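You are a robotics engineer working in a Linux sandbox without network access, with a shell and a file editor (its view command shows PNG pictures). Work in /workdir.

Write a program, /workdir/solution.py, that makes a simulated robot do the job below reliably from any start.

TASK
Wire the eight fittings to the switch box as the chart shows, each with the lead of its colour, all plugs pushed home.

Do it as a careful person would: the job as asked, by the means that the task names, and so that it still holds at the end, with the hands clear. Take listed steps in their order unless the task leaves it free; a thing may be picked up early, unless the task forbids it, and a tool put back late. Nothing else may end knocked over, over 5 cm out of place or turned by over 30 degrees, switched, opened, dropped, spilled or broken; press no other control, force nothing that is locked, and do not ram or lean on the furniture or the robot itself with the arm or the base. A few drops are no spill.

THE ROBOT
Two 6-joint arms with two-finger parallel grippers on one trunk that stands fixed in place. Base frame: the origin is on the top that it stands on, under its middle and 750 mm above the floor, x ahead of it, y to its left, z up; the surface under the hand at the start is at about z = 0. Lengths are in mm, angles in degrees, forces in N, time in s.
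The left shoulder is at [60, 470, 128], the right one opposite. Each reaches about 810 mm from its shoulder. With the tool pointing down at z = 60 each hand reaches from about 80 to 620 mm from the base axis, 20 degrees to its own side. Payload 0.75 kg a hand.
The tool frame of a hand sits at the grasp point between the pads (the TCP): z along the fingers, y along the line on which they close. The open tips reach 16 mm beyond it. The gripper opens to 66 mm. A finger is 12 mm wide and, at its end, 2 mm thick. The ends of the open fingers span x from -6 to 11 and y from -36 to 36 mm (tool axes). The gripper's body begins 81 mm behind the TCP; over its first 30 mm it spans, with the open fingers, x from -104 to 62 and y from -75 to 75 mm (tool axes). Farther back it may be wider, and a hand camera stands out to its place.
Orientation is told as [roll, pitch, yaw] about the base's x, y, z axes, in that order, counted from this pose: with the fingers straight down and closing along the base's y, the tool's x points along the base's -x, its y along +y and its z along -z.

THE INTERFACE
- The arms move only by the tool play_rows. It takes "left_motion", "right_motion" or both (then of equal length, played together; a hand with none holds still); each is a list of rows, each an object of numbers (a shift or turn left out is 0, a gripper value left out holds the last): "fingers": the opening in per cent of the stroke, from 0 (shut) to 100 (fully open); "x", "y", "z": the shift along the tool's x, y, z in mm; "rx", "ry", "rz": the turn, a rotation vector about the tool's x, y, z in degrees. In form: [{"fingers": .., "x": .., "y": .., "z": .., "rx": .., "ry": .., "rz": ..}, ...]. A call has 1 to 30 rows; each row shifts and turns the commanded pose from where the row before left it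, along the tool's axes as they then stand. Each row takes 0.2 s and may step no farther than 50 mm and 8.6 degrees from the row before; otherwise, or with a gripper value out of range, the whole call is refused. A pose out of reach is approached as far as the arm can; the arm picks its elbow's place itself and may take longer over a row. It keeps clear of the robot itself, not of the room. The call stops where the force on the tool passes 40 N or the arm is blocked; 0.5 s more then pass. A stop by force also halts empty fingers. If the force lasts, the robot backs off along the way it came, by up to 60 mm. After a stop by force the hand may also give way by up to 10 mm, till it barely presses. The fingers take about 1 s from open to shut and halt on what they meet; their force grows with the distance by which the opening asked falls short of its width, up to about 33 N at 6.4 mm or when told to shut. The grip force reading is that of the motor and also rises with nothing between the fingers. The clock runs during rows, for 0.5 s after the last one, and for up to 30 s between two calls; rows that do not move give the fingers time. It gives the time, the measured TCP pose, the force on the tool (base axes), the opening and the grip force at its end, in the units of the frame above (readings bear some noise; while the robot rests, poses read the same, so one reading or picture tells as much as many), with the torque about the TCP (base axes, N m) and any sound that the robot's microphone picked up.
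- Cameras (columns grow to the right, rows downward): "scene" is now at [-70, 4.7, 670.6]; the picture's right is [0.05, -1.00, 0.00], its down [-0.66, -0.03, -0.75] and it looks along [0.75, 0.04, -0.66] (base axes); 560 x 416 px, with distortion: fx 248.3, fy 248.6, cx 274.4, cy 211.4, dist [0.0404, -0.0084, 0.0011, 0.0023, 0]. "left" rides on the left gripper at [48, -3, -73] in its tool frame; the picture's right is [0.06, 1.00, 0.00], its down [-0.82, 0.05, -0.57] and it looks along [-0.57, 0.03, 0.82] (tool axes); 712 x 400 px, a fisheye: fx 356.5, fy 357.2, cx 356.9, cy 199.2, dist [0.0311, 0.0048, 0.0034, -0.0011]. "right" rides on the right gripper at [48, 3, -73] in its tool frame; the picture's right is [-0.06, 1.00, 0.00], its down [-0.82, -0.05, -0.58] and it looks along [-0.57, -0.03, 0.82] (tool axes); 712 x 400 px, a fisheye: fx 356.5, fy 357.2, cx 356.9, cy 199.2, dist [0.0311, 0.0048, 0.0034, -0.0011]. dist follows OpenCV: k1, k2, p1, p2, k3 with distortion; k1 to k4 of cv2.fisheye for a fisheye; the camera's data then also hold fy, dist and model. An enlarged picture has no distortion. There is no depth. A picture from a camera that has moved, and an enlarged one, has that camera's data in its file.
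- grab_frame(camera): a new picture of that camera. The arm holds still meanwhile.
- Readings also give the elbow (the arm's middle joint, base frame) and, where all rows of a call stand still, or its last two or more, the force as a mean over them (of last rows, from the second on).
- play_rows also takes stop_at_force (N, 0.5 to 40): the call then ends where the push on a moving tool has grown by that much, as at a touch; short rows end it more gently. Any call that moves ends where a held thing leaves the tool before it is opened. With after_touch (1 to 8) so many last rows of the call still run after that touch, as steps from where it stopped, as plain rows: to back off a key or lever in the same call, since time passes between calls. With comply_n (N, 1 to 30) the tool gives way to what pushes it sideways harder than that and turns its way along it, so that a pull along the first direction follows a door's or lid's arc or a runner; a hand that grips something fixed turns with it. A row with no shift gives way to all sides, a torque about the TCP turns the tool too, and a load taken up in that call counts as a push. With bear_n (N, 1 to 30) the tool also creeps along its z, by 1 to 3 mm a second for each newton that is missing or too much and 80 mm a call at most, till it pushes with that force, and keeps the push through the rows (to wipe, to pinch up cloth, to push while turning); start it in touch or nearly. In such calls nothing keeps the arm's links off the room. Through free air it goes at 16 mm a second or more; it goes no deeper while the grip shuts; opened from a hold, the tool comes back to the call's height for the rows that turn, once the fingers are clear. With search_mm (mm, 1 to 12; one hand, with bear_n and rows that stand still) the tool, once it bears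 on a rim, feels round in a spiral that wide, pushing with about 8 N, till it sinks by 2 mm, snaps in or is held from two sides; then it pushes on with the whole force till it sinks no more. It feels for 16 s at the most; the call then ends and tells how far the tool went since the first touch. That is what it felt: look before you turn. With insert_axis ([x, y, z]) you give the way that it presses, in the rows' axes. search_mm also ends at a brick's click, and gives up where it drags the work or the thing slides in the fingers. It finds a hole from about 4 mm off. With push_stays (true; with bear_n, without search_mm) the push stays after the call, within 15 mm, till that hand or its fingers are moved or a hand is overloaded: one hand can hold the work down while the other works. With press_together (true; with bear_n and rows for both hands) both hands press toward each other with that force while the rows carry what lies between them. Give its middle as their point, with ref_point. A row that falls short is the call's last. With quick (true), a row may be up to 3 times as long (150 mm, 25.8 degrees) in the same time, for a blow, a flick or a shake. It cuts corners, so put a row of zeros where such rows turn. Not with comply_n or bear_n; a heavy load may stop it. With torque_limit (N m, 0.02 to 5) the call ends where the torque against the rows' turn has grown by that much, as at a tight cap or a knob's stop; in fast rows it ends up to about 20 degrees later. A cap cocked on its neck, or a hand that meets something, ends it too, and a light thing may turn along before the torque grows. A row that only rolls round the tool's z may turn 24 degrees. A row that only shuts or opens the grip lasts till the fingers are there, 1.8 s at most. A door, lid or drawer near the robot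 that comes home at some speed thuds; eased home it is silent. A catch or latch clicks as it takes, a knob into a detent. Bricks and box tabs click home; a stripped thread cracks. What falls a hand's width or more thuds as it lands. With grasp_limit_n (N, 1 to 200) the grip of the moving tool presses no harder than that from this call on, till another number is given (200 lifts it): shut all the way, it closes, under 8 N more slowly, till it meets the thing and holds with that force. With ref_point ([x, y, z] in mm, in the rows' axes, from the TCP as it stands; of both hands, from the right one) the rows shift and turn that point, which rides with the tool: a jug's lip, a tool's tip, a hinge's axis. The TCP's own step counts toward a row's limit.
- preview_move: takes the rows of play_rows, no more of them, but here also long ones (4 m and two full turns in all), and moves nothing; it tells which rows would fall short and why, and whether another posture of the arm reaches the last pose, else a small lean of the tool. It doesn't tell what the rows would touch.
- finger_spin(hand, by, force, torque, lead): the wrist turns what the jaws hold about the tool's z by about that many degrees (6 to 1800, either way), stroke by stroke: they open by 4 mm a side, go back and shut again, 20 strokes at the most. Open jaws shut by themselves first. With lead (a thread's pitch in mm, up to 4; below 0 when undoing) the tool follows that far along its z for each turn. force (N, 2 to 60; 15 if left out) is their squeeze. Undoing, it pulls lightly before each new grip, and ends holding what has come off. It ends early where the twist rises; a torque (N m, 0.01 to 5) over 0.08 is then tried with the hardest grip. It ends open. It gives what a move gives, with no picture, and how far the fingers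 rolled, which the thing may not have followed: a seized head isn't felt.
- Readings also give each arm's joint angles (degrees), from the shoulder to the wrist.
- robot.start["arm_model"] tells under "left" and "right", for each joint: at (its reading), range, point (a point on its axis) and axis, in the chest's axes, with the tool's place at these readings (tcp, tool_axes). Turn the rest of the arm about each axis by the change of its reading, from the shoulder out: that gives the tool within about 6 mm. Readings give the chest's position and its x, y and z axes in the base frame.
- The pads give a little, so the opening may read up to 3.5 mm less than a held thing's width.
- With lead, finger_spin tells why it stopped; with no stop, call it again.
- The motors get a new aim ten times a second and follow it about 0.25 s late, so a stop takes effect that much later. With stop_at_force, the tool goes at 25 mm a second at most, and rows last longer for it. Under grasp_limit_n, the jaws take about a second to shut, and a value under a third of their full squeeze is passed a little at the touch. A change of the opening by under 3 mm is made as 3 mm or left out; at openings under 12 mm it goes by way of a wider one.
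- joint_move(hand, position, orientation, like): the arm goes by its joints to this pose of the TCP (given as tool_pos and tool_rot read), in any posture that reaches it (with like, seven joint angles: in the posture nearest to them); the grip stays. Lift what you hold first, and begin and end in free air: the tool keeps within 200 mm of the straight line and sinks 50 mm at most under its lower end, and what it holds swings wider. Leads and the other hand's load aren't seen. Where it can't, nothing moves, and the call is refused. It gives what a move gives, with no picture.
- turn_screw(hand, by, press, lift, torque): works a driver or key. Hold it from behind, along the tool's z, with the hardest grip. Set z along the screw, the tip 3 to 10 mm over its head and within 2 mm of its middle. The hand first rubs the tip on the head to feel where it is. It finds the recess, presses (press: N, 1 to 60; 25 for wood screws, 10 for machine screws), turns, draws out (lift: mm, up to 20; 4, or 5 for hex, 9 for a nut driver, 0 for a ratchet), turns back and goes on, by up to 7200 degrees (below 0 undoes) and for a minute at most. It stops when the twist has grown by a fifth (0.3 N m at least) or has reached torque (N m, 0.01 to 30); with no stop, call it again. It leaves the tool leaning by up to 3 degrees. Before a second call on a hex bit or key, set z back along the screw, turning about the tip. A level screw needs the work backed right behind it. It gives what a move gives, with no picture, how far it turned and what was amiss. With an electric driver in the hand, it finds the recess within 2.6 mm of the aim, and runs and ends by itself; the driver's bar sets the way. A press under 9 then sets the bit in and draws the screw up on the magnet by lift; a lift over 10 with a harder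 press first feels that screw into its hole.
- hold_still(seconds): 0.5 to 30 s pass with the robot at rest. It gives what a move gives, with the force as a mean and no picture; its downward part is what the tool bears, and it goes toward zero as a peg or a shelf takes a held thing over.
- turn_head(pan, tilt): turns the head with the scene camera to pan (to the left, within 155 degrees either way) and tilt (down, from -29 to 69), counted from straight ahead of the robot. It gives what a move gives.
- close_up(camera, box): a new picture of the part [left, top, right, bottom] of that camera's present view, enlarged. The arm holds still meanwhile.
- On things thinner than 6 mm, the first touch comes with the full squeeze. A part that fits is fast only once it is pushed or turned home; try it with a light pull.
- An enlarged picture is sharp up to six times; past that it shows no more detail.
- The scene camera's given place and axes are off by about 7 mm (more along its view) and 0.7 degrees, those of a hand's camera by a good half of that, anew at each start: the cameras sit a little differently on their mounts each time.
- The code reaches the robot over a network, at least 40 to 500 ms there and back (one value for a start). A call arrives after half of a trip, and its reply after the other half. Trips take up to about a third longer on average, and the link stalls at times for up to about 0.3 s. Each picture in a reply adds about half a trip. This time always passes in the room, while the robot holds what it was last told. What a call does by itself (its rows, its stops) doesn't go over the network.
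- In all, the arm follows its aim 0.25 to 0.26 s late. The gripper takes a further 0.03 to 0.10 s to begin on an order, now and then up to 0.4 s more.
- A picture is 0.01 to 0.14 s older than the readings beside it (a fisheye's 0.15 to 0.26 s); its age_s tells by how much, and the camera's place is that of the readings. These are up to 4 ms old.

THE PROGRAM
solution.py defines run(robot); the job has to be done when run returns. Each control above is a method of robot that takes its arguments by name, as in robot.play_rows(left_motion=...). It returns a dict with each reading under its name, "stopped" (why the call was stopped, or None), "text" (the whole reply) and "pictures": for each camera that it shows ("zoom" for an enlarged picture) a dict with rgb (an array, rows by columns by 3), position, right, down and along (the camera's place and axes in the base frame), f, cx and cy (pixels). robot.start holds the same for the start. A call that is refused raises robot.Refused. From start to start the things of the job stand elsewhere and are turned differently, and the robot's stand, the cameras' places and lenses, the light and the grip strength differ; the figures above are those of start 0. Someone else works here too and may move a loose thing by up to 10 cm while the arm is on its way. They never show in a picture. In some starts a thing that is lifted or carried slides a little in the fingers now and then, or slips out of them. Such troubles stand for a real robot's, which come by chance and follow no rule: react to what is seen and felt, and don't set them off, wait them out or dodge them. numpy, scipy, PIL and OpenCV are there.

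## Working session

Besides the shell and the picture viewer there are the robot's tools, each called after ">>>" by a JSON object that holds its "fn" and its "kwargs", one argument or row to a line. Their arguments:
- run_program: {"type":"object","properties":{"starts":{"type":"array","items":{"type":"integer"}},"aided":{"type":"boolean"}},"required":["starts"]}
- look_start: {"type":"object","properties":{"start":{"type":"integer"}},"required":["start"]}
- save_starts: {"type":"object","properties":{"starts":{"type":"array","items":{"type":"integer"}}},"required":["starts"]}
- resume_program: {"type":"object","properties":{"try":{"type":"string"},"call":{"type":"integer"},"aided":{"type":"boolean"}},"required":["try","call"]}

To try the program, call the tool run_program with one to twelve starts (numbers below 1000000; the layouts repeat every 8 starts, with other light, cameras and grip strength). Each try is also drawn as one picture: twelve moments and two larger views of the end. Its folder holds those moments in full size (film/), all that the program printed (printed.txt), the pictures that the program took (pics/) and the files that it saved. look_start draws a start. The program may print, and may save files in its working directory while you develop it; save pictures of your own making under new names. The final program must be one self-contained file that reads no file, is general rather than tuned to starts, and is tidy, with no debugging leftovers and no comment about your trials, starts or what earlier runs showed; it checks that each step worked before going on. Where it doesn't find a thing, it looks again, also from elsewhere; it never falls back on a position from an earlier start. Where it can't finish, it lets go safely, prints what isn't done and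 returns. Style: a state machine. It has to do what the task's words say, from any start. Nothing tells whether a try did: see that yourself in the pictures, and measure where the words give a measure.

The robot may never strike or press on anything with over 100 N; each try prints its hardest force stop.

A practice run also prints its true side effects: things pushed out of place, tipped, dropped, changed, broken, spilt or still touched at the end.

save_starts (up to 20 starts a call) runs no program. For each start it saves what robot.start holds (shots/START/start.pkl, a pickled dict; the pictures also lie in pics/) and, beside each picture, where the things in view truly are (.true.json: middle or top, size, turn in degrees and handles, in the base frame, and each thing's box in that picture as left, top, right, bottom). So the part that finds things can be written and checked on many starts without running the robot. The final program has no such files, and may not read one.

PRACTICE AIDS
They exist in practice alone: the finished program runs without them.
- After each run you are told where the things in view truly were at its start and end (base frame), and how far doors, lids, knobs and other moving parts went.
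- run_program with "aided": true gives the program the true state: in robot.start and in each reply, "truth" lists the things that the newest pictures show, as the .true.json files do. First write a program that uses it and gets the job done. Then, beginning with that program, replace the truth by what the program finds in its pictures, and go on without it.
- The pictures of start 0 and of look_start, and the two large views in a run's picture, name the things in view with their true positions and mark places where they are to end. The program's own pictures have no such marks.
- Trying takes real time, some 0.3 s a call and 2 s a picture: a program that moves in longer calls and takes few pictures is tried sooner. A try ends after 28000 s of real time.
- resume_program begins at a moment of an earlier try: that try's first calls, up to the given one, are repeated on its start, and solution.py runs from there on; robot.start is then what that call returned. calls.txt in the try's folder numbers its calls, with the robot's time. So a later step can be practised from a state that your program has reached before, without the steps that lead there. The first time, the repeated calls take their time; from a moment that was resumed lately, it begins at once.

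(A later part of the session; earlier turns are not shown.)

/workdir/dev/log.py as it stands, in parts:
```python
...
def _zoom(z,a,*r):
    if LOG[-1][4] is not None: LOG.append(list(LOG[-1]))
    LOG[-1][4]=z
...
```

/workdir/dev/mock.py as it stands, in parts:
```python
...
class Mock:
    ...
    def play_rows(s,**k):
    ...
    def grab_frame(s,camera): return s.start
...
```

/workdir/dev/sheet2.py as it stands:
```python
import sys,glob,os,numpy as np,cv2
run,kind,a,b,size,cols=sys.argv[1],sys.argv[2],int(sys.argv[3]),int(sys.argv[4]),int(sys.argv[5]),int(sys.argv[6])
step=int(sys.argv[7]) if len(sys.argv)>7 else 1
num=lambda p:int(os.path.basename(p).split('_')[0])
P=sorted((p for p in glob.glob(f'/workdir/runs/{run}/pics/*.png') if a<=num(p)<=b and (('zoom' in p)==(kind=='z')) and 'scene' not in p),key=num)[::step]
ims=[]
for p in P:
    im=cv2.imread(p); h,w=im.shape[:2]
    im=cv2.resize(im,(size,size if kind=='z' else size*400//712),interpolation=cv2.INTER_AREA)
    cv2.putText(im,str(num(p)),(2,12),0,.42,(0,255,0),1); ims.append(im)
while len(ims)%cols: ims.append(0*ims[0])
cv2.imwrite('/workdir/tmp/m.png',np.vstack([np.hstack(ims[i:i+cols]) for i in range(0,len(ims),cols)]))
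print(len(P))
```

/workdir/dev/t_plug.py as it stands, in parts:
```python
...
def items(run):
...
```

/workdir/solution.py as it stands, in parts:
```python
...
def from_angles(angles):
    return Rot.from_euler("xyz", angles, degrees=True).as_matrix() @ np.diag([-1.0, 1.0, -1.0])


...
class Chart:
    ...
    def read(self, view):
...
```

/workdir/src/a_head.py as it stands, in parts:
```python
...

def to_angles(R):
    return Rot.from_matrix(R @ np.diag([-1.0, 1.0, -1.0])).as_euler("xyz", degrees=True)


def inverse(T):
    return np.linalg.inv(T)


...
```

View /workdir/tmp/m.png

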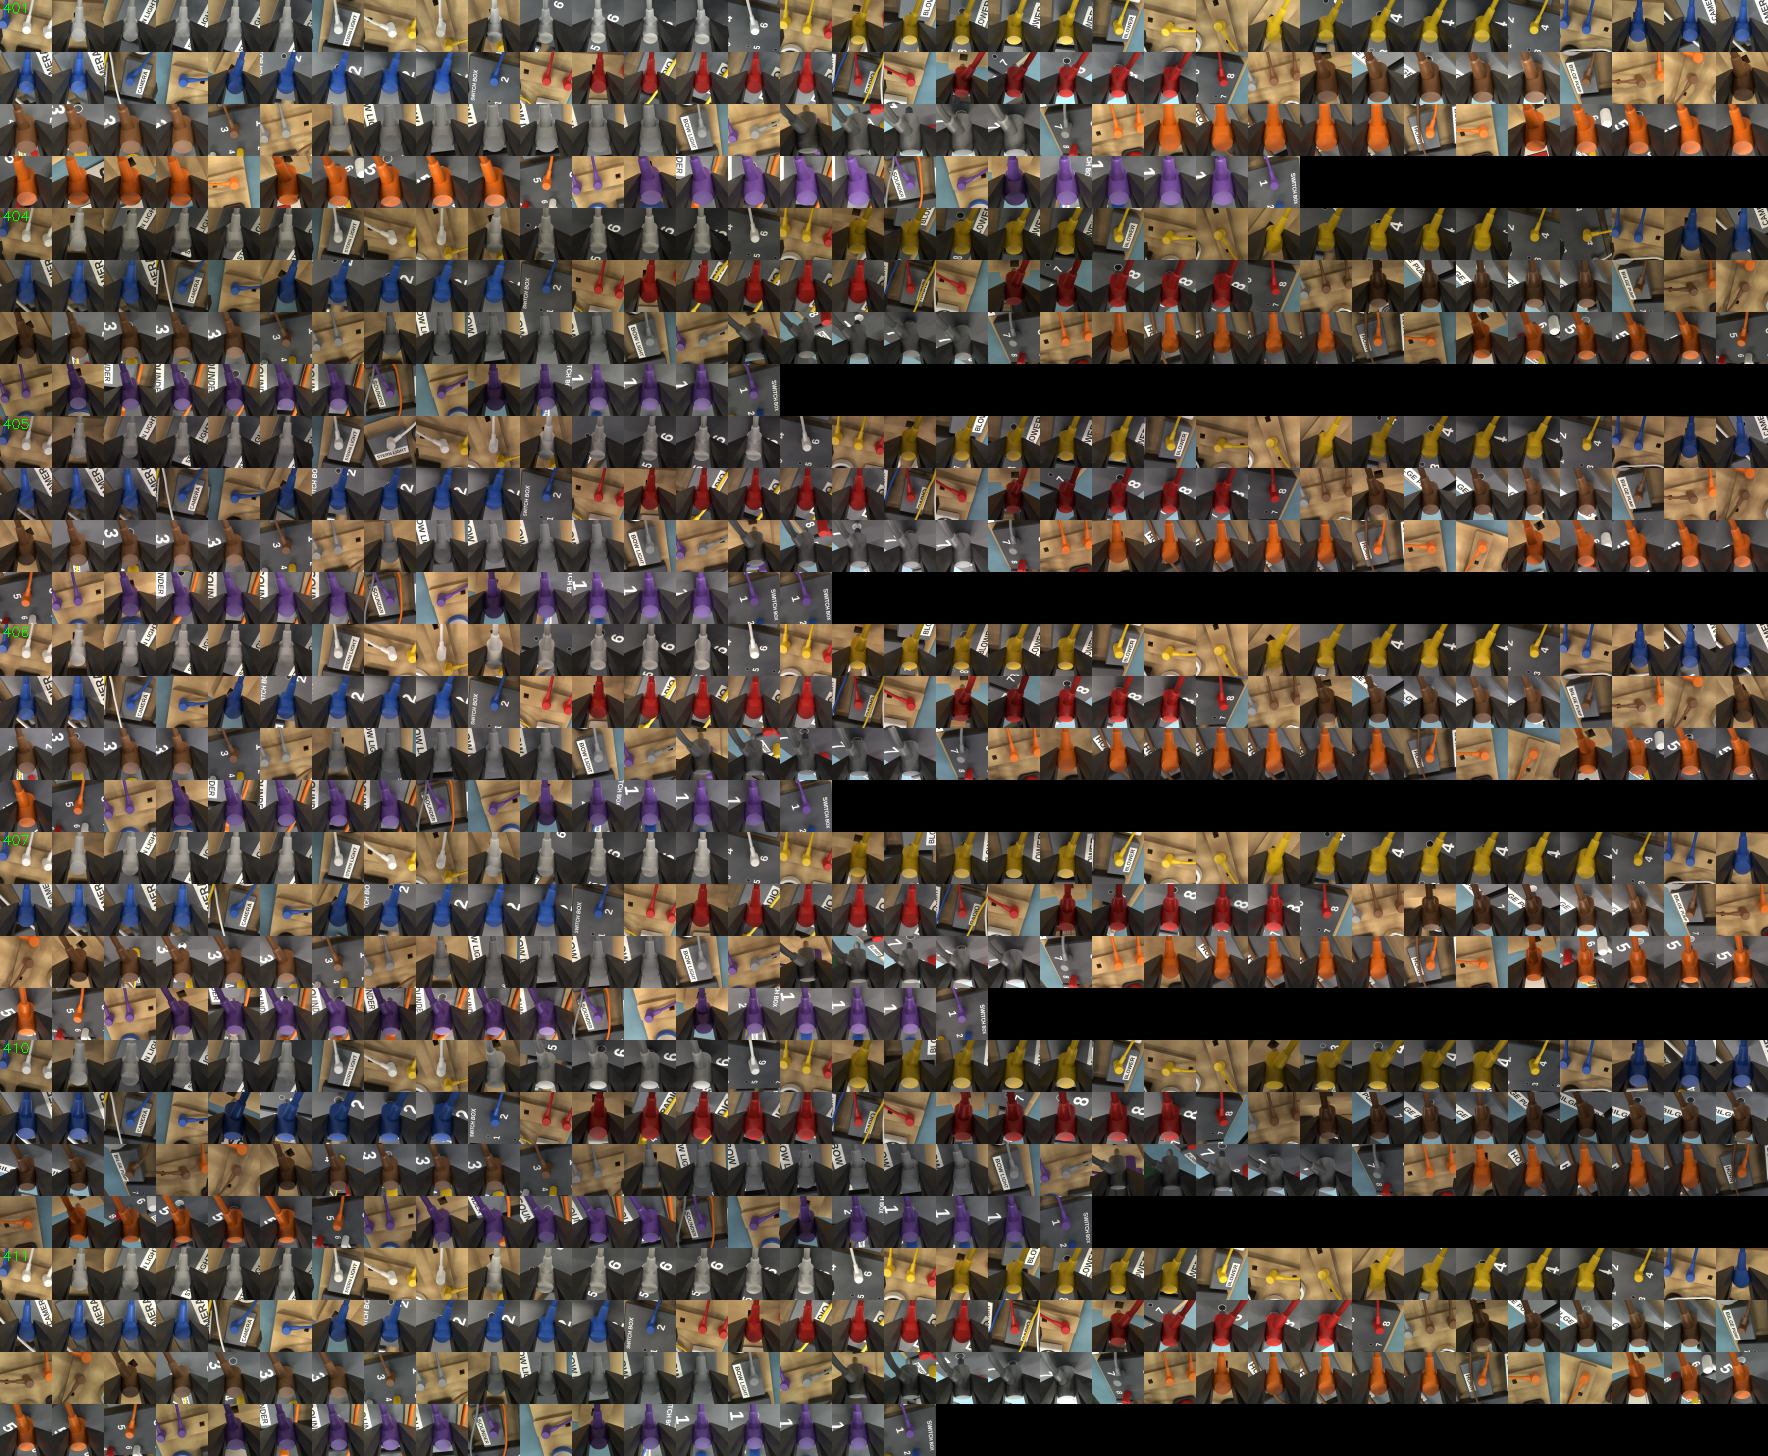

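```bash
cd /workdir; python3 - <<'E'
p='src/a_head.py'
s=open(p).read()
a=s.index('def to_angles'); b=s.index('def inverse')
open('dev/to_angles.py','w').write(s[a:b])
open(p,'w').write(s[:a]+s[b:])
E
cat src/[a-z]_*.py > solution.py; python3 -m py_compile solution.py; diff dev/final_030.py solution.py; cp solution.py dev/final_031.py
```

```text
73,76d72
< def to_angles(R):
<     return Rot.from_matrix(R @ np.diag([-1.0, 1.0, -1.0])).as_euler("xyz", degrees=True)
< 
< 
```

>>> {"fn": "run_program", "kwargs": {
  "starts": [412,413,414,415,416,417,418,419,420,421,422,423],
  "aided": false
}}

```text
start 412: the program ran to its end; ended at 1040 s after 700 calls; force stops 0; side effects: none; picture: runs/031_start412/film.png
truly, at the start (base frame, mm): grey lead middle [495.0, -306.0, 21.0]; grey plug middle [512.0, -217.0, 31.0], turned -90.0 degrees; grey plug middle [478.0, -217.0, 31.0], turned -90.0 degrees; orange lead middle [355.0, -306.0, 21.0]; orange plug middle [372.0, -217.0, 31.0], turned -90.0 degrees; orange plug middle [338.0, -217.0, 31.0], turned -90.0 degrees; purple lead middle [565.0, -306.0, 21.0]; purple plug middle [582.0, -217.0, 31.0], turned -90.0 degrees; purple plug middle [548.0, -217.0, 31.0], turned -90.0 degrees; brown lead middle [425.0, -306.0, 21.0]; brown plug middle [442.0, -217.0, 31.0], turned -90.0 degrees; brown plug middle [408.0, -217.0, 31.0], turned -90.0 degrees; white lead middle [425.0, 356.0, 21.0]; white plug middle [443.0, 267.0, 31.0], turned 90.0 degrees; white plug middle [407.0, 267.0, 31.0], turned 90.0 degrees; red lead middle [565.0, 356.0, 21.0]
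truly, at the end (base frame, mm): grey lead middle [454.0, -117.0, 44.0]; grey plug middle [549.0, -7.0, 43.0], turned -98.0 degrees; grey plug middle [347.0, -81.0, 44.0], turned -93.0 degrees; orange lead middle [465.0, -109.0, 43.0]; orange plug middle [414.0, -81.0, 43.0], turned -118.0 degrees; orange plug middle [488.0, -7.0, 44.0], turned -113.0 degrees; purple lead middle [416.0, -112.0, 49.0]; purple plug middle [370.0, -7.0, 44.0], turned -89.0 degrees; purple plug middle [489.0, -81.0, 43.0], turned -71.0 degrees; brown lead middle [459.0, -121.0, 40.0]; brown plug middle [554.0, -80.0, 43.0], turned -120.0 degrees; brown plug middle [431.0, -7.0, 43.0], turned -81.0 degrees; white lead middle [412.0, 172.0, 40.0]; white plug middle [487.0, 57.0, 43.0], turned 112.0 degrees; white plug middle [345.0, 131.0, 43.0], turned 109.0 degrees; red lead middle [483.0, 173.0, 47.0]

start 413: the program ran to its end; ended at 1144 s after 659 calls; force stops 0; side effects: none; picture: runs/031_start413/film.png
truly, at the start (base frame, mm): grey lead middle [495.0, -306.0, 21.0]; grey plug middle [512.0, -217.0, 31.0], turned -90.0 degrees; grey plug middle [478.0, -217.0, 31.0], turned -90.0 degrees; orange lead middle [355.0, -306.0, 21.0]; orange plug middle [372.0, -217.0, 31.0], turned -90.0 degrees; orange plug middle [338.0, -217.0, 31.0], turned -90.0 degrees; purple lead middle [565.0, -306.0, 21.0]; purple plug middle [582.0, -217.0, 31.0], turned -90.0 degrees; purple plug middle [548.0, -217.0, 31.0], turned -90.0 degrees; brown lead middle [425.0, -306.0, 21.0]; brown plug middle [442.0, -217.0, 31.0], turned -90.0 degrees; brown plug middle [408.0, -217.0, 31.0], turned -90.0 degrees; white lead middle [425.0, 356.0, 21.0]; white plug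 middle [443.0, 267.0, 31.0], turned 90.0 degrees; white plug middle [407.0, 267.0, 31.0], turned 90.0 degrees; red lead middle [565.0, 356.0, 21.0]
truly, at the end (base frame, mm): grey lead middle [456.0, -116.0, 44.0]; grey plug middle [549.0, -7.0, 44.0], turned -96.0 degrees; grey plug middle [346.0, -81.0, 44.0], turned -95.0 degrees; orange lead middle [465.0, -109.0, 43.0]; orange plug middle [414.0, -81.0, 43.0], turned -119.0 degrees; orange plug middle [487.0, -7.0, 43.0], turned -113.0 degrees; purple lead middle [416.0, -112.0, 49.0]; purple plug middle [370.0, -8.0, 43.0], turned -88.0 degrees; purple plug middle [489.0, -81.0, 43.0], turned -72.0 degrees; brown lead middle [460.0, -121.0, 40.0]; brown plug middle [554.0, -81.0, 43.0], turned -120.0 degrees; brown plug middle [431.0, -7.0, 43.0], turned -81.0 degrees; white lead middle [412.0, 172.0, 40.0]; white plug middle [487.0, 57.0, 43.0], turned 112.0 degrees; white plug middle [345.0, 131.0, 43.0], turned 109.0 degrees; red lead middle [485.0, 173.0, 48.0]

start 414: the program ran to its end; ended at 972 s after 698 calls; force stops 0; side effects: none; picture: runs/031_start414/film.png
truly, at the start (base frame, mm): grey lead middle [507.0, -321.0, 21.0]; grey plug middle [523.0, -231.0, 31.0], turned -89.0 degrees; grey plug middle [488.0, -232.0, 31.0], turned -89.0 degrees; orange lead middle [367.0, -323.0, 21.0]; orange plug middle [383.0, -233.0, 31.0], turned -89.0 degrees; orange plug middle [348.0, -234.0, 31.0], turned -89.0 degrees; purple lead middle [577.0, -319.0, 21.0]; purple plug middle [593.0, -230.0, 31.0], turned -89.0 degrees; purple plug middle [558.0, -230.0, 31.0], turned -89.0 degrees; brown lead middle [437.0, -321.0, 21.0]; brown plug middle [453.0, -232.0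, 31.0], turned -89.0 degrees; brown plug middle [418.0, -233.0, 31.0], turned -89.0 degrees; white lead middle [425.0, 340.0, 21.0]; white plug middle [444.0, 251.0, 31.0], turned 91.0 degrees; white plug middle [409.0, 250.0, 31.0], turned 91.0 degrees; red lead middle [566.0, 343.0, 21.0]
truly, at the end (base frame, mm): grey lead middle [465.0, -132.0, 44.0]; grey plug middle [556.0, -21.0, 43.0], turned -94.0 degrees; grey plug middle [355.0, -99.0, 44.0], turned -92.0 degrees; orange lead middle [474.0, -124.0, 43.0]; orange plug middle [422.0, -97.0, 43.0], turned -117.0 degrees; orange plug middle [494.0, -22.0, 44.0], turned -112.0 degrees; purple lead middle [425.0, -128.0, 49.0]; purple plug middle [377.0, -24.0, 43.0], turned -87.0 degrees; purple plug middle [497.0, -96.0, 43.0], turned -70.0 degrees; brown lead middle [468.0, -135.0, 40.0]; brown plug middle [562.0, -94.0, 44.0], turned -119.0 degrees; brown plug middle [438.0, -23.0, 43.0], turned -80.0 degrees; white lead middle [414.0, 155.0, 41.0]; white plug middle [493.0, 42.0, 43.0], turned 116.0 degrees; white plug middle [349.0, 113.0, 44.0], turned 112.0 degrees; red lead middle [490.0, 160.0, 46.0]

start 415: the program ran to its end; ended at 1021 s after 662 calls; force stops 0; side effects: none; picture: runs/031_start415/film.png
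truly, at the start (base frame, mm): grey lead middle [508.0, -281.0, 21.0]; grey plug middle [523.0, -191.0, 31.0], turned -89.0 degrees; grey plug middle [488.0, -192.0, 31.0], turned -89.0 degrees; orange lead middle [368.0, -283.0, 21.0]; orange plug middle [383.0, -194.0, 31.0], turned -89.0 degrees; orange plug middle [348.0, -195.0, 31.0], turned -89.0 degrees; purple lead middle [578.0, -280.0, 21.0]; purple plug middle [593.0, -190.0, 31.0], turned -89.0 degrees; purple plug middle [558.0, -191.0, 31.0], turned -89.0 degrees; brown lead middle [438.0, -282.0, 21.0]; brown plug middle [453.0, -193.0, 31.0], turned -89.0 degrees; brown plug middle [418.0, -193.0, 31.0], turned -89.0 degrees; white lead middle [425.0, 380.0, 21.0]; white plug middle [445.0, 290.0, 31.0], turned 91.0 degrees; white plug middle [410.0, 290.0, 31.0], turned 91.0 degrees; red lead middle [566.0, 382.0, 21.0]
truly, at the end (base frame, mm): grey lead middle [464.0, -93.0, 44.0]; grey plug middle [556.0, 18.0, 43.0], turned -95.0 degrees; grey plug middle [355.0, -59.0, 44.0], turned -93.0 degrees; orange lead middle [474.0, -85.0, 43.0]; orange plug middle [423.0, -57.0, 44.0], turned -116.0 degrees; orange plug middle [495.0, 18.0, 43.0], turned -112.0 degrees; purple lead middle [426.0, -89.0, 50.0]; purple plug middle [377.0, 15.0, 43.0], turned -87.0 degrees; purple plug middle [498.0, -56.0, 43.0], turned -69.0 degrees; brown lead middle [469.0, -96.0, 40.0]; brown plug middle [562.0, -55.0, 43.0], turned -118.0 degrees; brown plug middle [438.0, 16.0, 43.0], turned -79.0 degrees; white lead middle [416.0, 195.0, 40.0]; white plug middle [493.0, 82.0, 43.0], turned 113.0 degrees; white plug middle [349.0, 153.0, 43.0], turned 111.0 degrees; red lead middle [491.0, 198.0, 45.0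]

start 416: the simulator could not run this start; take another

start 417: the program ran to its end; ended at 1019 s after 728 calls; force stops 0; side effects: none; picture: runs/031_start417/film.png
truly, at the start (base frame, mm): grey lead middle [495.0, -306.0, 21.0]; grey plug middle [512.0, -217.0, 31.0], turned -90.0 degrees; grey plug middle [478.0, -217.0, 31.0], turned -90.0 degrees; orange lead middle [355.0, -306.0, 21.0]; orange plug middle [372.0, -217.0, 31.0], turned -90.0 degrees; orange plug middle [338.0, -217.0, 31.0], turned -90.0 degrees; purple lead middle [565.0, -306.0, 21.0]; purple plug middle [582.0, -217.0, 31.0], turned -90.0 degrees; purple plug middle [548.0, -217.0, 31.0], turned -90.0 degrees; brown lead middle [425.0, -306.0, 21.0]; brown plug middle [442.0, -217.0, 31.0], turned -90.0 degrees; brown plug middle [408.0, -217.0, 31.0], turned -90.0 degrees; white lead middle [425.0, 356.0, 21.0]; white plug middle [443.0, 267.0, 31.0], turned 90.0 degrees; white plug middle [407.0, 267.0, 31.0], turned 90.0 degrees; red lead middle [565.0, 356.0, 21.0]
truly, at the end (base frame, mm): grey lead middle [456.0, -116.0, 44.0]; grey plug middle [549.0, -7.0, 44.0], turned -96.0 degrees; grey plug middle [346.0, -81.0, 44.0], turned -96.0 degrees; orange lead middle [466.0, -109.0, 43.0]; orange plug middle [414.0, -81.0, 43.0], turned -116.0 degrees; orange plug middle [488.0, -7.0, 43.0], turned -113.0 degrees; purple lead middle [416.0, -112.0, 49.0]; purple plug middle [370.0, -7.0, 43.0], turned -88.0 degrees; purple plug middle [489.0, -81.0, 43.0], turned -71.0 degrees; brown lead middle [460.0, -121.0, 40.0]; brown plug middle [554.0, -81.0, 44.0], turned -119.0 degrees; brown plug middle [431.0, -7.0, 44.0], turned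 -81.0 degrees; white lead middle [411.0, 171.0, 40.0]; white plug middle [487.0, 57.0, 44.0], turned 115.0 degrees; white plug middle [345.0, 131.0, 43.0], turned 110.0 degrees; red lead middle [484.0, 174.0, 47.0]

start 418: the program ran to its end; ended at 1089 s after 659 calls; force stops 0; side effects: none; picture: runs/031_start418/film.png
truly, at the start (base frame, mm): grey lead middle [516.0, -280.0, 21.0]; grey plug middle [529.0, -190.0, 31.0], turned -87.0 degrees; grey plug middle [494.0, -192.0, 31.0], turned -87.0 degrees; orange lead middle [376.0, -286.0, 21.0]; orange plug middle [389.0, -196.0, 31.0], turned -87.0 degrees; orange plug middle [354.0, -198.0, 31.0], turned -87.0 degrees; purple lead middle [586.0, -277.0, 21.0]; purple plug middle [599.0, -187.0, 31.0], turned -87.0 degrees; purple plug middle [564.0, -188.0, 31.0], turned -87.0 degrees; brown lead middle [446.0, -283.0, 21.0]; brown plug middle [459.0, -193.0, 31.0], turned -87.0 degrees; brown plug middle [424.0, -195.0, 31.0], turned -87.0 degrees; white lead middle [415.0, 378.0, 21.0]; white plug middle [437.0, 289.0, 31.0], turned 93.0 degrees; white plug middle [402.0, 288.0, 31.0], turned 93.0 degrees; red lead middle [555.0, 385.0, 21.0]
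truly, at the end (base frame, mm): grey lead middle [466.0, -93.0, 44.0]; grey plug middle [556.0, 21.0, 43.0], turned -97.0 degrees; grey plug middle [357.0, -62.0, 44.0], turned -91.0 degrees; orange lead middle [477.0, -85.0, 43.0]; orange plug middle [425.0, -59.0, 44.0], turned -114.0 degrees; orange plug middle [494.0, 18.0, 44.0], turned -110.0 degrees; purple lead middle [427.0, -90.0, 49.0]; purple plug middle [378.0, 13.0, 44.0], turned -87.0 degrees; purple plug middle [500.0, -56.0, 44.0], turned -70.0 degrees; brown lead middle [471.0, -96.0, 40.0]; brown plug middle [564.0, -52.0, 43.0], turned -117.0 degrees; brown plug middle [438.0, 15.0, 44.0], turned -79.0 degrees; white lead middle [411.0, 193.0, 40.0]; white plug middle [492.0, 82.0, 43.0], turned 115.0 degrees; white plug middle [345.0, 150.0, 43.0], turned 112.0 degrees; red lead middle [485.0, 198.0, 44.0]

start 419: the program ran to its end; ended at 1027 s after 642 calls; force stops 0; side effects: none; picture: runs/031_start419/film.png
truly, at the start (base frame, mm): grey lead middle [503.0, -299.0, 21.0]; grey plug middle [519.0, -209.0, 31.0], turned -89.0 degrees; grey plug middle [484.0, -210.0, 31.0], turned -89.0 degrees; orange lead middle [363.0, -301.0, 21.0]; orange plug middle [379.0, -212.0, 31.0], turned -89.0 degrees; orange plug middle [344.0, -212.0, 31.0], turned -89.0 degrees; purple lead middle [573.0, -298.0, 21.0]; purple plug middle [589.0, -208.0, 31.0], turned -89.0 degrees; purple plug middle [554.0, -209.0, 31.0], turned -89.0 degrees; brown lead middle [433.0, -300.0, 21.0]; brown plug middle [449.0, -211.0, 31.0], turned -89.0 degrees; brown plug middle [414.0, -211.0, 31.0], turned -89.0 degrees; white lead middle [421.0, 362.0, 21.0]; white plug middle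 [440.0, 272.0, 31.0], turned 91.0 degrees; white plug middle [405.0, 272.0, 31.0], turned 91.0 degrees; red lead middle [561.0, 364.0, 21.0]
truly, at the end (base frame, mm): grey lead middle [460.0, -110.0, 44.0]; grey plug middle [552.0, 0.0, 43.0], turned -94.0 degrees; grey plug middle [351.0, -77.0, 43.0], turned -93.0 degrees; orange lead middle [470.0, -103.0, 43.0]; orange plug middle [418.0, -75.0, 43.0], turned -116.0 degrees; orange plug middle [490.0, 0.0, 43.0], turned -112.0 degrees; purple lead middle [421.0, -106.0, 49.0]; purple plug middle [373.0, -3.0, 43.0], turned -87.0 degrees; purple plug middle [493.0, -74.0, 43.0], turned -69.0 degrees; brown lead middle [465.0, -115.0, 40.0]; brown plug middle [558.0, -73.0, 43.0], turned -118.0 degrees; brown plug middle [433.0, -2.0, 43.0], turned -82.0 degrees; white lead middle [411.0, 177.0, 40.0]; white plug middle [489.0, 64.0, 43.0], turned 113.0 degrees; white plug middle [345.0, 135.0, 43.0], turned 110.0 degrees; red lead middle [483.0, 180.0, 47.0]

start 420: the program ran to its end; ended at 1047 s after 677 calls; force stops 0; side effects: none; picture: runs/031_start420/film.png
truly, at the start (base frame, mm): grey lead middle [495.0, -306.0, 21.0]; grey plug middle [512.0, -217.0, 31.0], turned -90.0 degrees; grey plug middle [478.0, -217.0, 31.0], turned -90.0 degrees; orange lead middle [355.0, -306.0, 21.0]; orange plug middle [372.0, -217.0, 31.0], turned -90.0 degrees; orange plug middle [338.0, -217.0, 31.0], turned -90.0 degrees; purple lead middle [565.0, -306.0, 21.0]; purple plug middle [582.0, -217.0, 31.0], turned -90.0 degrees; purple plug middle [548.0, -217.0, 31.0], turned -90.0 degrees; brown lead middle [425.0, -306.0, 21.0]; brown plug middle [442.0, -217.0, 31.0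], turned -90.0 degrees; brown plug middle [408.0, -217.0, 31.0], turned -90.0 degrees; white lead middle [425.0, 356.0, 21.0]; white plug middle [443.0, 267.0, 31.0], turned 90.0 degrees; white plug middle [407.0, 267.0, 31.0], turned 90.0 degrees; red lead middle [565.0, 356.0, 21.0]
truly, at the end (base frame, mm): grey lead middle [455.0, -116.0, 44.0]; grey plug middle [549.0, -7.0, 44.0], turned -95.0 degrees; grey plug middle [347.0, -81.0, 43.0], turned -94.0 degrees; orange lead middle [465.0, -109.0, 43.0]; orange plug middle [414.0, -81.0, 43.0], turned -117.0 degrees; orange plug middle [488.0, -7.0, 43.0], turned -113.0 degrees; purple lead middle [416.0, -112.0, 49.0]; purple plug middle [370.0, -8.0, 43.0], turned -88.0 degrees; purple plug middle [489.0, -81.0, 43.0], turned -72.0 degrees; brown lead middle [460.0, -120.0, 40.0]; brown plug middle [554.0, -80.0, 45.0], turned -119.0 degrees; brown plug middle [431.0, -7.0, 44.0], turned -80.0 degrees; white lead middle [411.0, 171.0, 41.0]; white plug middle [487.0, 57.0, 43.0], turned 116.0 degrees; white plug middle [345.0, 131.0, 43.0], turned 110.0 degrees; red lead middle [484.0, 173.0, 47.0]

start 421: the program ran to its end; ended at 970 s after 659 calls; force stops 0; side effects: none; picture: runs/031_start421/film.png
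truly, at the start (base frame, mm): grey lead middle [495.0, -306.0, 21.0]; grey plug middle [512.0, -217.0, 31.0], turned -90.0 degrees; grey plug middle [478.0, -217.0, 31.0], turned -90.0 degrees; orange lead middle [355.0, -306.0, 21.0]; orange plug middle [372.0, -217.0, 31.0], turned -90.0 degrees; orange plug middle [338.0, -217.0, 31.0], turned -90.0 degrees; purple lead middle [565.0, -306.0, 21.0]; purple plug middle [582.0, -217.0, 31.0], turned -90.0 degrees; purple plug middle [548.0, -217.0, 31.0], turned -90.0 degrees; brown lead middle [425.0, -306.0, 21.0]; brown plug middle [442.0, -217.0, 31.0], turned -90.0 degrees; brown plug middle [408.0, -217.0, 31.0], turned -90.0 degrees; white lead middle [425.0, 356.0, 21.0]; white plug middle [443.0, 267.0, 31.0], turned 90.0 degrees; white plug middle [407.0, 267.0, 31.0], turned 90.0 degrees; red lead middle [565.0, 356.0, 21.0]
truly, at the end (base frame, mm): grey lead middle [456.0, -117.0, 44.0]; grey plug middle [550.0, -7.0, 43.0], turned -95.0 degrees; grey plug middle [347.0, -81.0, 43.0], turned -93.0 degrees; orange lead middle [465.0, -109.0, 43.0]; orange plug middle [414.0, -81.0, 43.0], turned -118.0 degrees; orange plug middle [488.0, -7.0, 43.0], turned -113.0 degrees; purple lead middle [416.0, -112.0, 50.0]; purple plug middle [370.0, -7.0, 43.0], turned -89.0 degrees; purple plug middle [489.0, -81.0, 44.0], turned -70.0 degrees; brown lead middle [460.0, -120.0, 40.0]; brown plug middle [554.0, -80.0, 43.0], turned -119.0 degrees; brown plug middle [431.0, -7.0, 43.0], turned -81.0 degrees; white lead middle [412.0, 172.0, 40.0]; white plug middle [488.0, 57.0, 43.0], turned 113.0 degrees; white plug middle [345.0, 131.0, 43.0], turned 109.0 degrees; red lead middle [484.0, 173.0, 47.0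]

start 422: the program ran to its end; ended at 1030 s after 647 calls; force stops 0; side effects: none; picture: runs/031_start422/film.png
truly, at the start (base frame, mm): grey lead middle [507.0, -321.0, 21.0]; grey plug middle [523.0, -231.0, 31.0], turned -89.0 degrees; grey plug middle [488.0, -232.0, 31.0], turned -89.0 degrees; orange lead middle [367.0, -323.0, 21.0]; orange plug middle [383.0, -233.0, 31.0], turned -89.0 degrees; orange plug middle [348.0, -234.0, 31.0], turned -89.0 degrees; purple lead middle [577.0, -319.0, 21.0]; purple plug middle [593.0, -230.0, 31.0], turned -89.0 degrees; purple plug middle [558.0, -230.0, 31.0], turned -89.0 degrees; brown lead middle [437.0, -321.0, 21.0]; brown plug middle [453.0, -232.0, 31.0], turned -89.0 degrees; brown plug middle [418.0, -233.0, 31.0], turned -89.0 degrees; white lead middle [425.0, 340.0, 21.0]; white plug middle [444.0, 251.0, 31.0], turned 91.0 degrees; white plug middle [409.0, 250.0, 31.0], turned 91.0 degrees; red lead middle [566.0, 343.0, 21.0]
truly, at the end (base frame, mm): grey lead middle [465.0, -132.0, 44.0]; grey plug middle [556.0, -21.0, 44.0], turned -93.0 degrees; grey plug middle [355.0, -99.0, 43.0], turned -92.0 degrees; orange lead middle [473.0, -124.0, 43.0]; orange plug middle [422.0, -97.0, 43.0], turned -117.0 degrees; orange plug middle [494.0, -22.0, 43.0], turned -112.0 degrees; purple lead middle [425.0, -128.0, 50.0]; purple plug middle [377.0, -24.0, 43.0], turned -87.0 degrees; purple plug middle [497.0, -96.0, 44.0], turned -69.0 degrees; brown lead middle [468.0, -136.0, 40.0]; brown plug middle [562.0, -94.0, 44.0], turned -118.0 degrees; brown plug middle [438.0, -23.0, 43.0], turned -80.0 degrees; white lead middle [415.0, 155.0, 40.0]; white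 plug middle [493.0, 42.0, 43.0], turned 116.0 degrees; white plug middle [349.0, 114.0, 43.0], turned 111.0 degrees; red lead middle [490.0, 158.0, 45.0]

start 423: the program ran to its end; ended at 1013 s after 629 calls; force stops 0; side effects: none; picture: runs/031_start423/film.png
truly, at the start (base frame, mm): grey lead middle [508.0, -281.0, 21.0]; grey plug middle [523.0, -191.0, 31.0], turned -89.0 degrees; grey plug middle [488.0, -192.0, 31.0], turned -89.0 degrees; orange lead middle [368.0, -283.0, 21.0]; orange plug middle [383.0, -194.0, 31.0], turned -89.0 degrees; orange plug middle [348.0, -195.0, 31.0], turned -89.0 degrees; purple lead middle [578.0, -280.0, 21.0]; purple plug middle [593.0, -190.0, 31.0], turned -89.0 degrees; purple plug middle [558.0, -191.0, 31.0], turned -89.0 degrees; brown lead middle [438.0, -282.0, 21.0]; brown plug middle [453.0, -193.0, 31.0], turned -89.0 degrees; brown plug middle [418.0, -193.0, 31.0], turned -89.0 degrees; white lead middle [425.0, 380.0, 21.0]; white plug middle [445.0, 290.0, 31.0], turned 91.0 degrees; white plug middle [410.0, 290.0, 31.0], turned 91.0 degrees; red lead middle [566.0, 382.0, 21.0]
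truly, at the end (base frame, mm): grey lead middle [463.0, -93.0, 44.0]; grey plug middle [556.0, 18.0, 43.0], turned -97.0 degrees; grey plug middle [355.0, -59.0, 43.0], turned -93.0 degrees; orange lead middle [473.0, -85.0, 43.0]; orange plug middle [423.0, -57.0, 44.0], turned -118.0 degrees; orange plug middle [495.0, 18.0, 43.0], turned -112.0 degrees; purple lead middle [426.0, -89.0, 51.0]; purple plug middle [378.0, 15.0, 44.0], turned -86.0 degrees; purple plug middle [498.0, -56.0, 43.0], turned -70.0 degrees; brown lead middle [469.0, -96.0, 40.0]; brown plug middle [562.0, -55.0, 43.0], turned -118.0 degrees; brown plug middle [438.0, 16.0, 43.0], turned -80.0 degrees; white lead middle [416.0, 195.0, 40.0]; white plug middle [494.0, 82.0, 44.0], turned 112.0 degrees; white plug middle [350.0, 153.0, 43.0], turned 110.0 degrees; red lead middle [487.0, 198.0, 47.0]
```

```bash
cd /workdir; ls runs/031_start416 2>&1 | head; ls runs/031_start416/pics 2>/dev/null | wc -l; tail -n 3 runs/031_start416/calls.txt 2>&1; cat runs/031_start4*/printed.txt; python3 dev/sheet2.py 031_start420 z 340 470 250 6 1; ls runs/031_start420/pics | grep zoom.png | sort -n | tail -n 18 | tr '\n' ' '
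```

```text
ls: cannot access 'runs/031_start416': No such file or directory
0
tail: cannot open 'runs/031_start416/calls.txt' for reading: No such file or directory
26
677_zoom.png 682_zoom.png 685_zoom.png 688_zoom.png 691_zoom.png 694_zoom.png 697_zoom.png 700_zoom.png 703_zoom.png 706_zoom.png 710_zoom.png 713_zoom.png 716_zoom.png 719_zoom.png 723_zoom.png 726_zoom.png 729_zoom.png 732_zoom.png 
```

View /workdir/tmp/m.png

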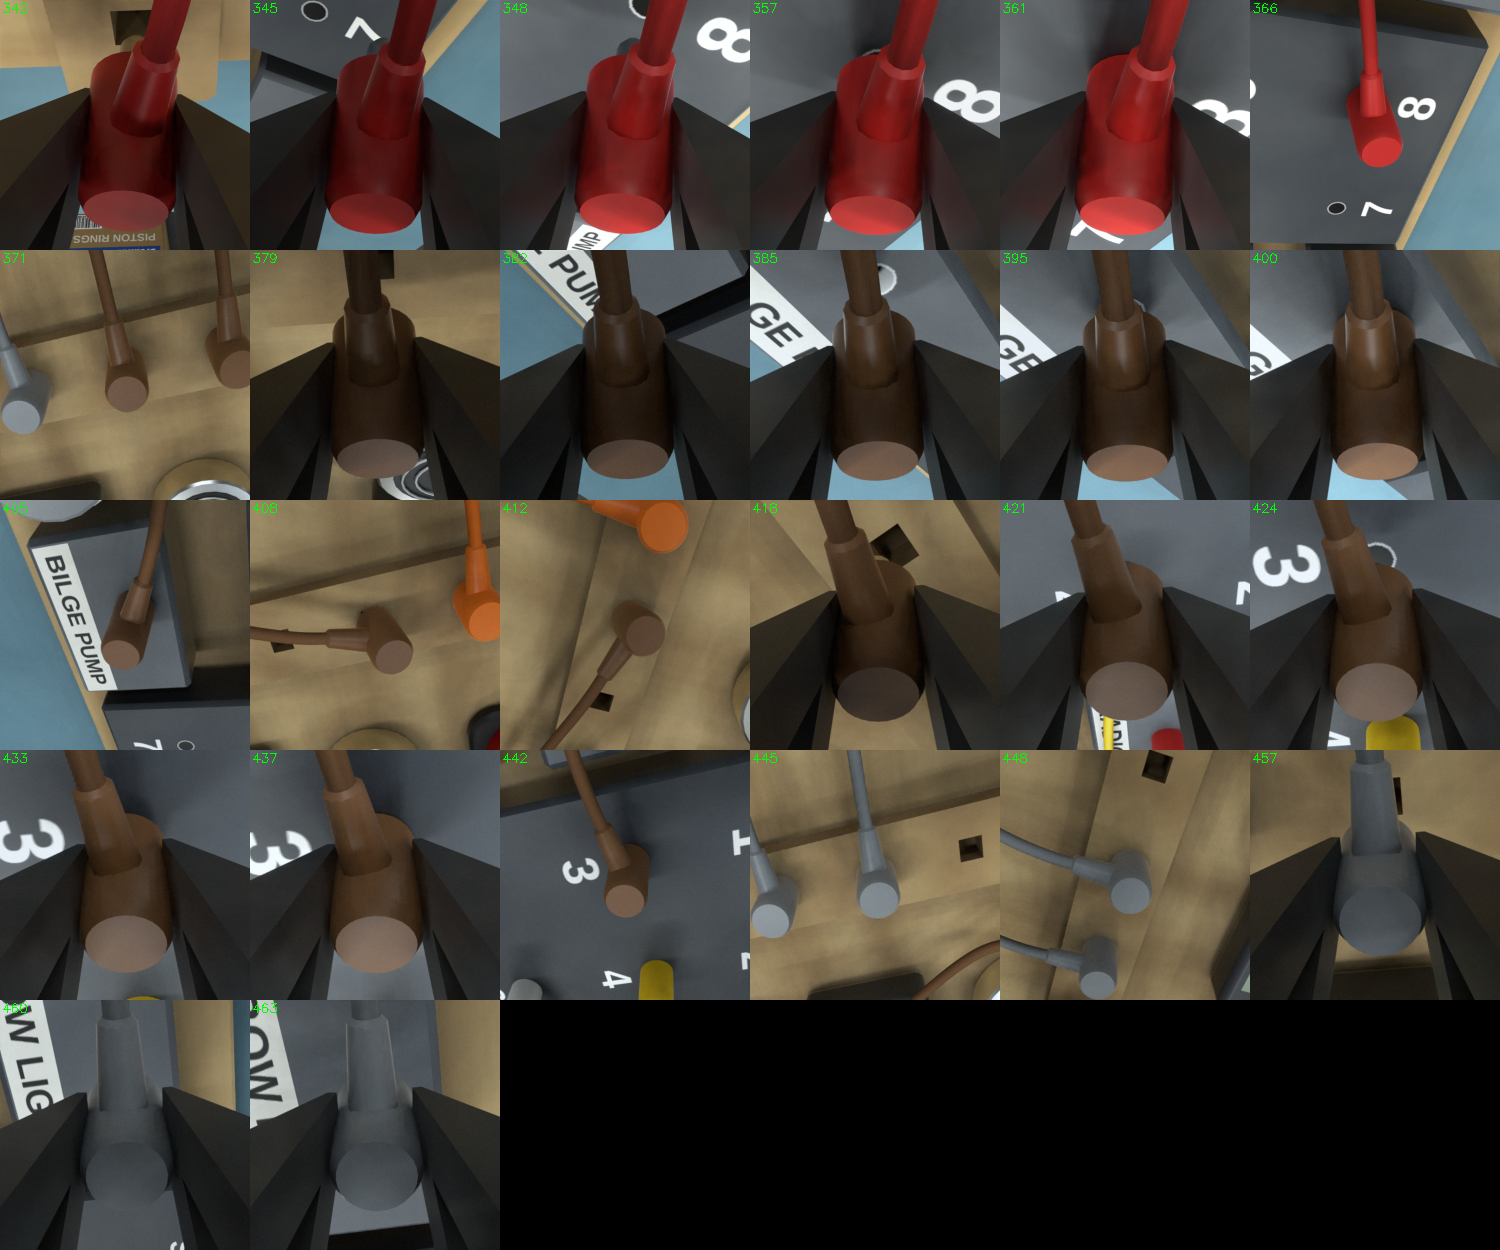

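```bash
cd /workdir; cat runs/031_start420/pics/395_zoom.json | head -c 900; echo; python3 - <<'E'
import glob,os
num=lambda p:int(os.path.basename(p).split('_')[0])
Z=sorted(num(p) for p in glob.glob('/workdir/runs/031_start420/pics/*_zoom.png'))
C=[l.split() for l in open('/workdir/runs/031_start420/calls.txt') if 'close_up' in l]
m={z:c[0] for z,c in zip(Z,C)}; print(len(Z),len(C),{z:m[z] for z in (385,395,400,405)})
E
cat dev/log.py | head -n 70; cat dev/x6.py; head -n 3 runs/031_start420/calls.txt
```

```text
{"position": [518.9, -140.7, 109.2], "right": [-0.843, 0.5367, 0.0343], "down": [0.3029, 0.4212, 0.8549], "along": [0.4443, 0.7312, -0.5176], "f": 1608.2, "cx": 350.5, "cy": 586.2, "age_s": 0.249}
140 140 {385: '342', 395: '351', 400: '356', 405: '361'}


import pickle, time, functools
np.set_printoptions(precision=1,suppress=True,linewidth=200)
LOG=[]; OUT=open('log.txt','w'); NOW={'state':'','job':None}
def top_colour(view, plug): return np.median(view.sample(view.rgb, carried(plug, grid(BARREL_HEIGHT * UP, (7, 7), 1))), (0, 1))
def say(*a): print(*a,file=OUT); OUT.flush()
def _wrap(owner,name,after):
    f=owner[name] if isinstance(owner,dict) else getattr(owner,name)
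    @functools.wraps(f)
    def g(*a,**k):
        r=f(*a,**k)
        try: after(r,*a,**k)
        except Exception as e: say('LOGERR',name,repr(e))
        return r
    owner.__setitem__(name,g) if isinstance(owner,dict) else setattr(owner,name,g)
def sm(v): return v if v is None or isinstance(v,dict) else {**v.__dict__,'rgb':cv2.imencode('.jpg',v.rgb.astype(np.uint8),[cv2.IMWRITE_JPEG_QUALITY,96])[1],'grey':0}
def _pic(v,a):
    for e in LOG[-14:]: e[3],e[4]=sm(e[3]),sm(e[4])
    LOG.append([NOW['state'],a.hand,a.mount,v,None,None]); NOW['h']=a.hand
def _fix(n,a,v,wide=0): LOG[-1][1]=a.hand; say('    [%d] marks'%(len(LOG)-1),n,'corr',gap(NOW['h'],a.hand))
def _zoom(z,a,*r):
    if LOG[-1][4] is not None: LOG.append(list(LOG[-1]))
    LOG[-1][4]=z
def _fit(kind):
    def f(r,z,c,P,*a):
        T=r[0]; zs=z if isinstance(z,list) else [z]
        for e in LOG[-len(zs):]: e[5]=T
        sh=top_colour(zs[-1],T)/zs[-1].white; u={k:float(unlike(sh,k)) for k in COLOURS}
        say('    [%d] plug %.2f'%(len(LOG)-1,r[1]),T[:3,3],np.degrees(T[:2,2]),kind,'lean %.0f boot %.0f'%(lean_of(T),heading(T[:3,0])),*(('off',(inverse(P)@T)[:3,3],turn_of((inverse(P)@T)[:3,:3]),'hold',carried(inverse(T)@a[0],PINCH),'%.0f'%lean_of(-inverse(T)@a[0])) if kind=='held' else ('col %.2f %s'%(u[c],'' if min(u,key=u.get)==c else min(u,key=u.get)),)))
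    return f
def _send(r,a,rows,**k):
    x=[l[:110] for l in r['text'].split('\n') if l and not l.startswith(('left','right','chest','head','time','stops so'))]
    if x or r['stopped']: say('    !!',r['time'],r['stopped'],x)
def _st(tag): return lambda r,a,*x,**k: say('   ',tag,'t',a.reply['time'],a.hand[:3,3],to_angles(a.hand[:3,:3]),'F',a.reply[a.side+'_wrist_force'],'w',a.width,'' if r is None else '%.1f'%r,*(('cmd %.0f'%x[2],'tip',carried(a.hand,x[0])) if tag=='press' else ()))
def _way(r,j,arm):
    if r[1] is None: say('    way',arm.side,'none')
    else: say('    way',arm.side,'%.1f'%r[0],to_angles(r[1][:3,:3]),'h %.0f'%carried(r[1],PINCH)[2])
_wrap(Arm,'picture',_pic); _wrap(Arm,'fix',_fix); _wrap(Arm,'zoom',_zoom); _wrap(Arm,'send',_send)
for _n in ('grip','press','trim','settle'): _wrap(Arm,_n,_st(_n))
def _sink(r,a,p,h): say('    sink %.1f'%h,carried(a.hand,p),'F',a.reply[a.side+'_wrist_force'])
def _land(r,a,p,pl): say('    land',r)
def _carry(r,j): say('    end',j.hole,'boot %.0f lean %.0f'%(heading(j.end[:3,0]),lean_of(j.end)),'want %.0f'%cable_azimuth(j.plug.goal,j.plug.partner.goal)[0],'spare %.0f'%j.arm.spare(j.end@inverse(j.held)))
_wrap(Arm,'sink',_sink); _wrap(Arm,'land',_land); _wrap(Job,'best_way',_way); _wrap(Job,'carry',_carry)
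def _ord(r,j): B=inverse(j.arm.base); C=B@j.arm.chart.pose; say('    board',B[:3,3],'%.1f'%heading(B[:3,0]),'chart',C[:3,3],'%.1f'%(heading(C[:3,1])-90))
_wrap(Job,'order_leads',_ord)
for _n in ('held','standing','loose'): _wrap(globals(),_n+'_plug',_fit(_n))
_wrap(globals(),'sightings',lambda r,z,c:say('    [%d] sightings'%(len(LOG)-1),r[:3]))
_wrap(globals(),'racked_leads',lambda r,v:say('    racked %.2f'%r[1]))
_wrap(globals(),'fingertip_shift',lambda r,*v:say('    tips %.2f'%r[1],r[0]))
def _state(name):
    f=getattr(Job,name)
    @functools.wraps(f)
    def g(self):
        NOW['state']=name; p=self.plug
        if name not in('choose',): say(name,'t',max(a.reply['time'] for a in self.arms.values()),*((p.colour,p.place,'->',p.goal,self.arm.side) if p and name in('locate','search') else ()))
        NOW['prev']=name
        try: return f(self)
        except Trouble as e: say('  TROUBLE',e); raise
    setattr(Job,name,g)
def dump():
    with open('log.pkl','wb') as f:
        for t,h,m,v,z,T in LOG: pickle.dump((t,h,m,sm(v),sm(z),T),f)
def overview(self):
    a=self.arm; s=1 if self.plug.pose[1,3]>0 else -1; a.move(a.highest(a.hand,40),a.seeing(np.array([0,150*s,30]),-90*SIDES[a.side],270,0,(-0.42,0,0.9)),pace=45,fingers=66); NOW['state']='overview'; self.look()
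def guarded(f):
    import traceback
    try: f()
    except Exception as e: say(traceback.format_exc()); print('CRASH',repr(e)[:200],traceback.extract_tb(e.__traceback__)[-1].lineno)
    finally: dump()

_rel=Job.release
def release(self):
    r=_rel(self)
    if self.plug.partner.home and self.plug.home: overview(self)
    return r
Job.release=release
for _n in STATES: _state(_n)
def run(robot): guarded(Job(robot).work)
1 3.0 s play_rows
2 5.8 s play_rows
3 7.1 s turn_head
```

```bash
cd /workdir; sed -n 349,358p runs/031_start420/calls.txt; python3 - <<'E'
import json,glob
p=sorted(glob.glob('/workdir/shots/0/pics/*.true.json')+glob.glob('/workdir/shots/0/*.true.json'))[0]
print(open(p).read()[:700])
E
cat src/[a-y]_*.py > solution.py; cat >> solution.py <<'E'

def run(robot):
    def tell(tag, r):
        x = [l[:140] for l in r['text'].split('\n') if l and not l.startswith(('left', 'right', 'chest', 'head', 'time', 'stops so'))]
        print(tag, r['right_tool_pos'], r['right_wrist_force'], r['stopped'], x)
    def truth():
        r = robot.grab_frame(camera='right')
        print('   ', [{k: v for k, v in t.items() if k in ('name', 'middle', 'size')} for t in r.get('truth', []) if 'brown plug' in str(t)])
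    tell('start', robot.start); truth()
    R = from_angles(robot.start['right_tool_rot'])
    for k in range(4):
        d = R.T @ np.array([0, 0, -1.5])
        tell('push', robot.play_rows(right_motion=[dict(x=d[0], y=d[1], z=d[2]), dict(x=0.0), dict(x=0.0)])); truth()
E
```

```text
349 551.5 s play_rows
350 551.6 s grab_frame
351 552.0 s close_up
352 555.5 s play_rows
353 558.4 s play_rows
354 559.9 s play_rows
355 560.0 s grab_frame
356 560.4 s close_up
357 562.9 s play_rows
358 565.2 s play_rows
{"time_s": 0.0, "things": [{"name": "grey lead", "centre": [551.0, -233.0, 21.0], "corners": [[567.0, -156.0, 36.0], [532.0, -156.0, 36.0], [537.0, -302.0, 14.0], [566.0, -299.0, 14.0]], "top_z": 36.0}, {"name": "grey plug", "centre": [567.0, -143.0, 31.0], "size": [27.0, 14.0, 34.0], "yaw": -89.0, "tilt": 0, "foot_top_z": [15.0, 48.0]}, {"name": "grey plug", "centre": [532.0, -144.0, 31.0], "size": [27.0, 14.0, 34.0], "yaw": -89.0, "tilt": 0, "foot_top_z": [15.0, 48.0]}, {"name": "orange lead", "centre": [412.0, -235.0, 21.0], "corners": [[427.0, -158.0, 36.0], [392.0, -159.0, 36.0], [400.0, -301.0, 14.0], [425.0, -300.0, 14.0]], "top_z": 36.0, "box": [-67, 87, -4, 150]}, {"name": "orange p
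```

```bash
cd /workdir; sed -i "s/('name', 'middle', 'size')/('centre', 'foot_top_z', 'tilt')/" solution.py; python3 -m py_compile solution.py; tail -n 14 solution.py
```

```text
                state = self.after_trouble_in(state)

def run(robot):
    def tell(tag, r):
        x = [l[:140] for l in r['text'].split('\n') if l and not l.startswith(('left', 'right', 'chest', 'head', 'time', 'stops so'))]
        print(tag, r['right_tool_pos'], r['right_wrist_force'], r['stopped'], x)
    def truth():
        r = robot.grab_frame(camera='right')
        print('   ', [{k: v for k, v in t.items() if k in ('centre', 'foot_top_z', 'tilt')} for t in r.get('truth', []) if 'brown plug' in str(t)])
    tell('start', robot.start); truth()
    R = from_angles(robot.start['right_tool_rot'])
    for k in range(4):
        d = R.T @ np.array([0, 0, -1.5])
        tell('push', robot.play_rows(right_motion=[dict(x=d[0], y=d[1], z=d[2]), dict(x=0.0), dict(x=0.0)])); truth()
```

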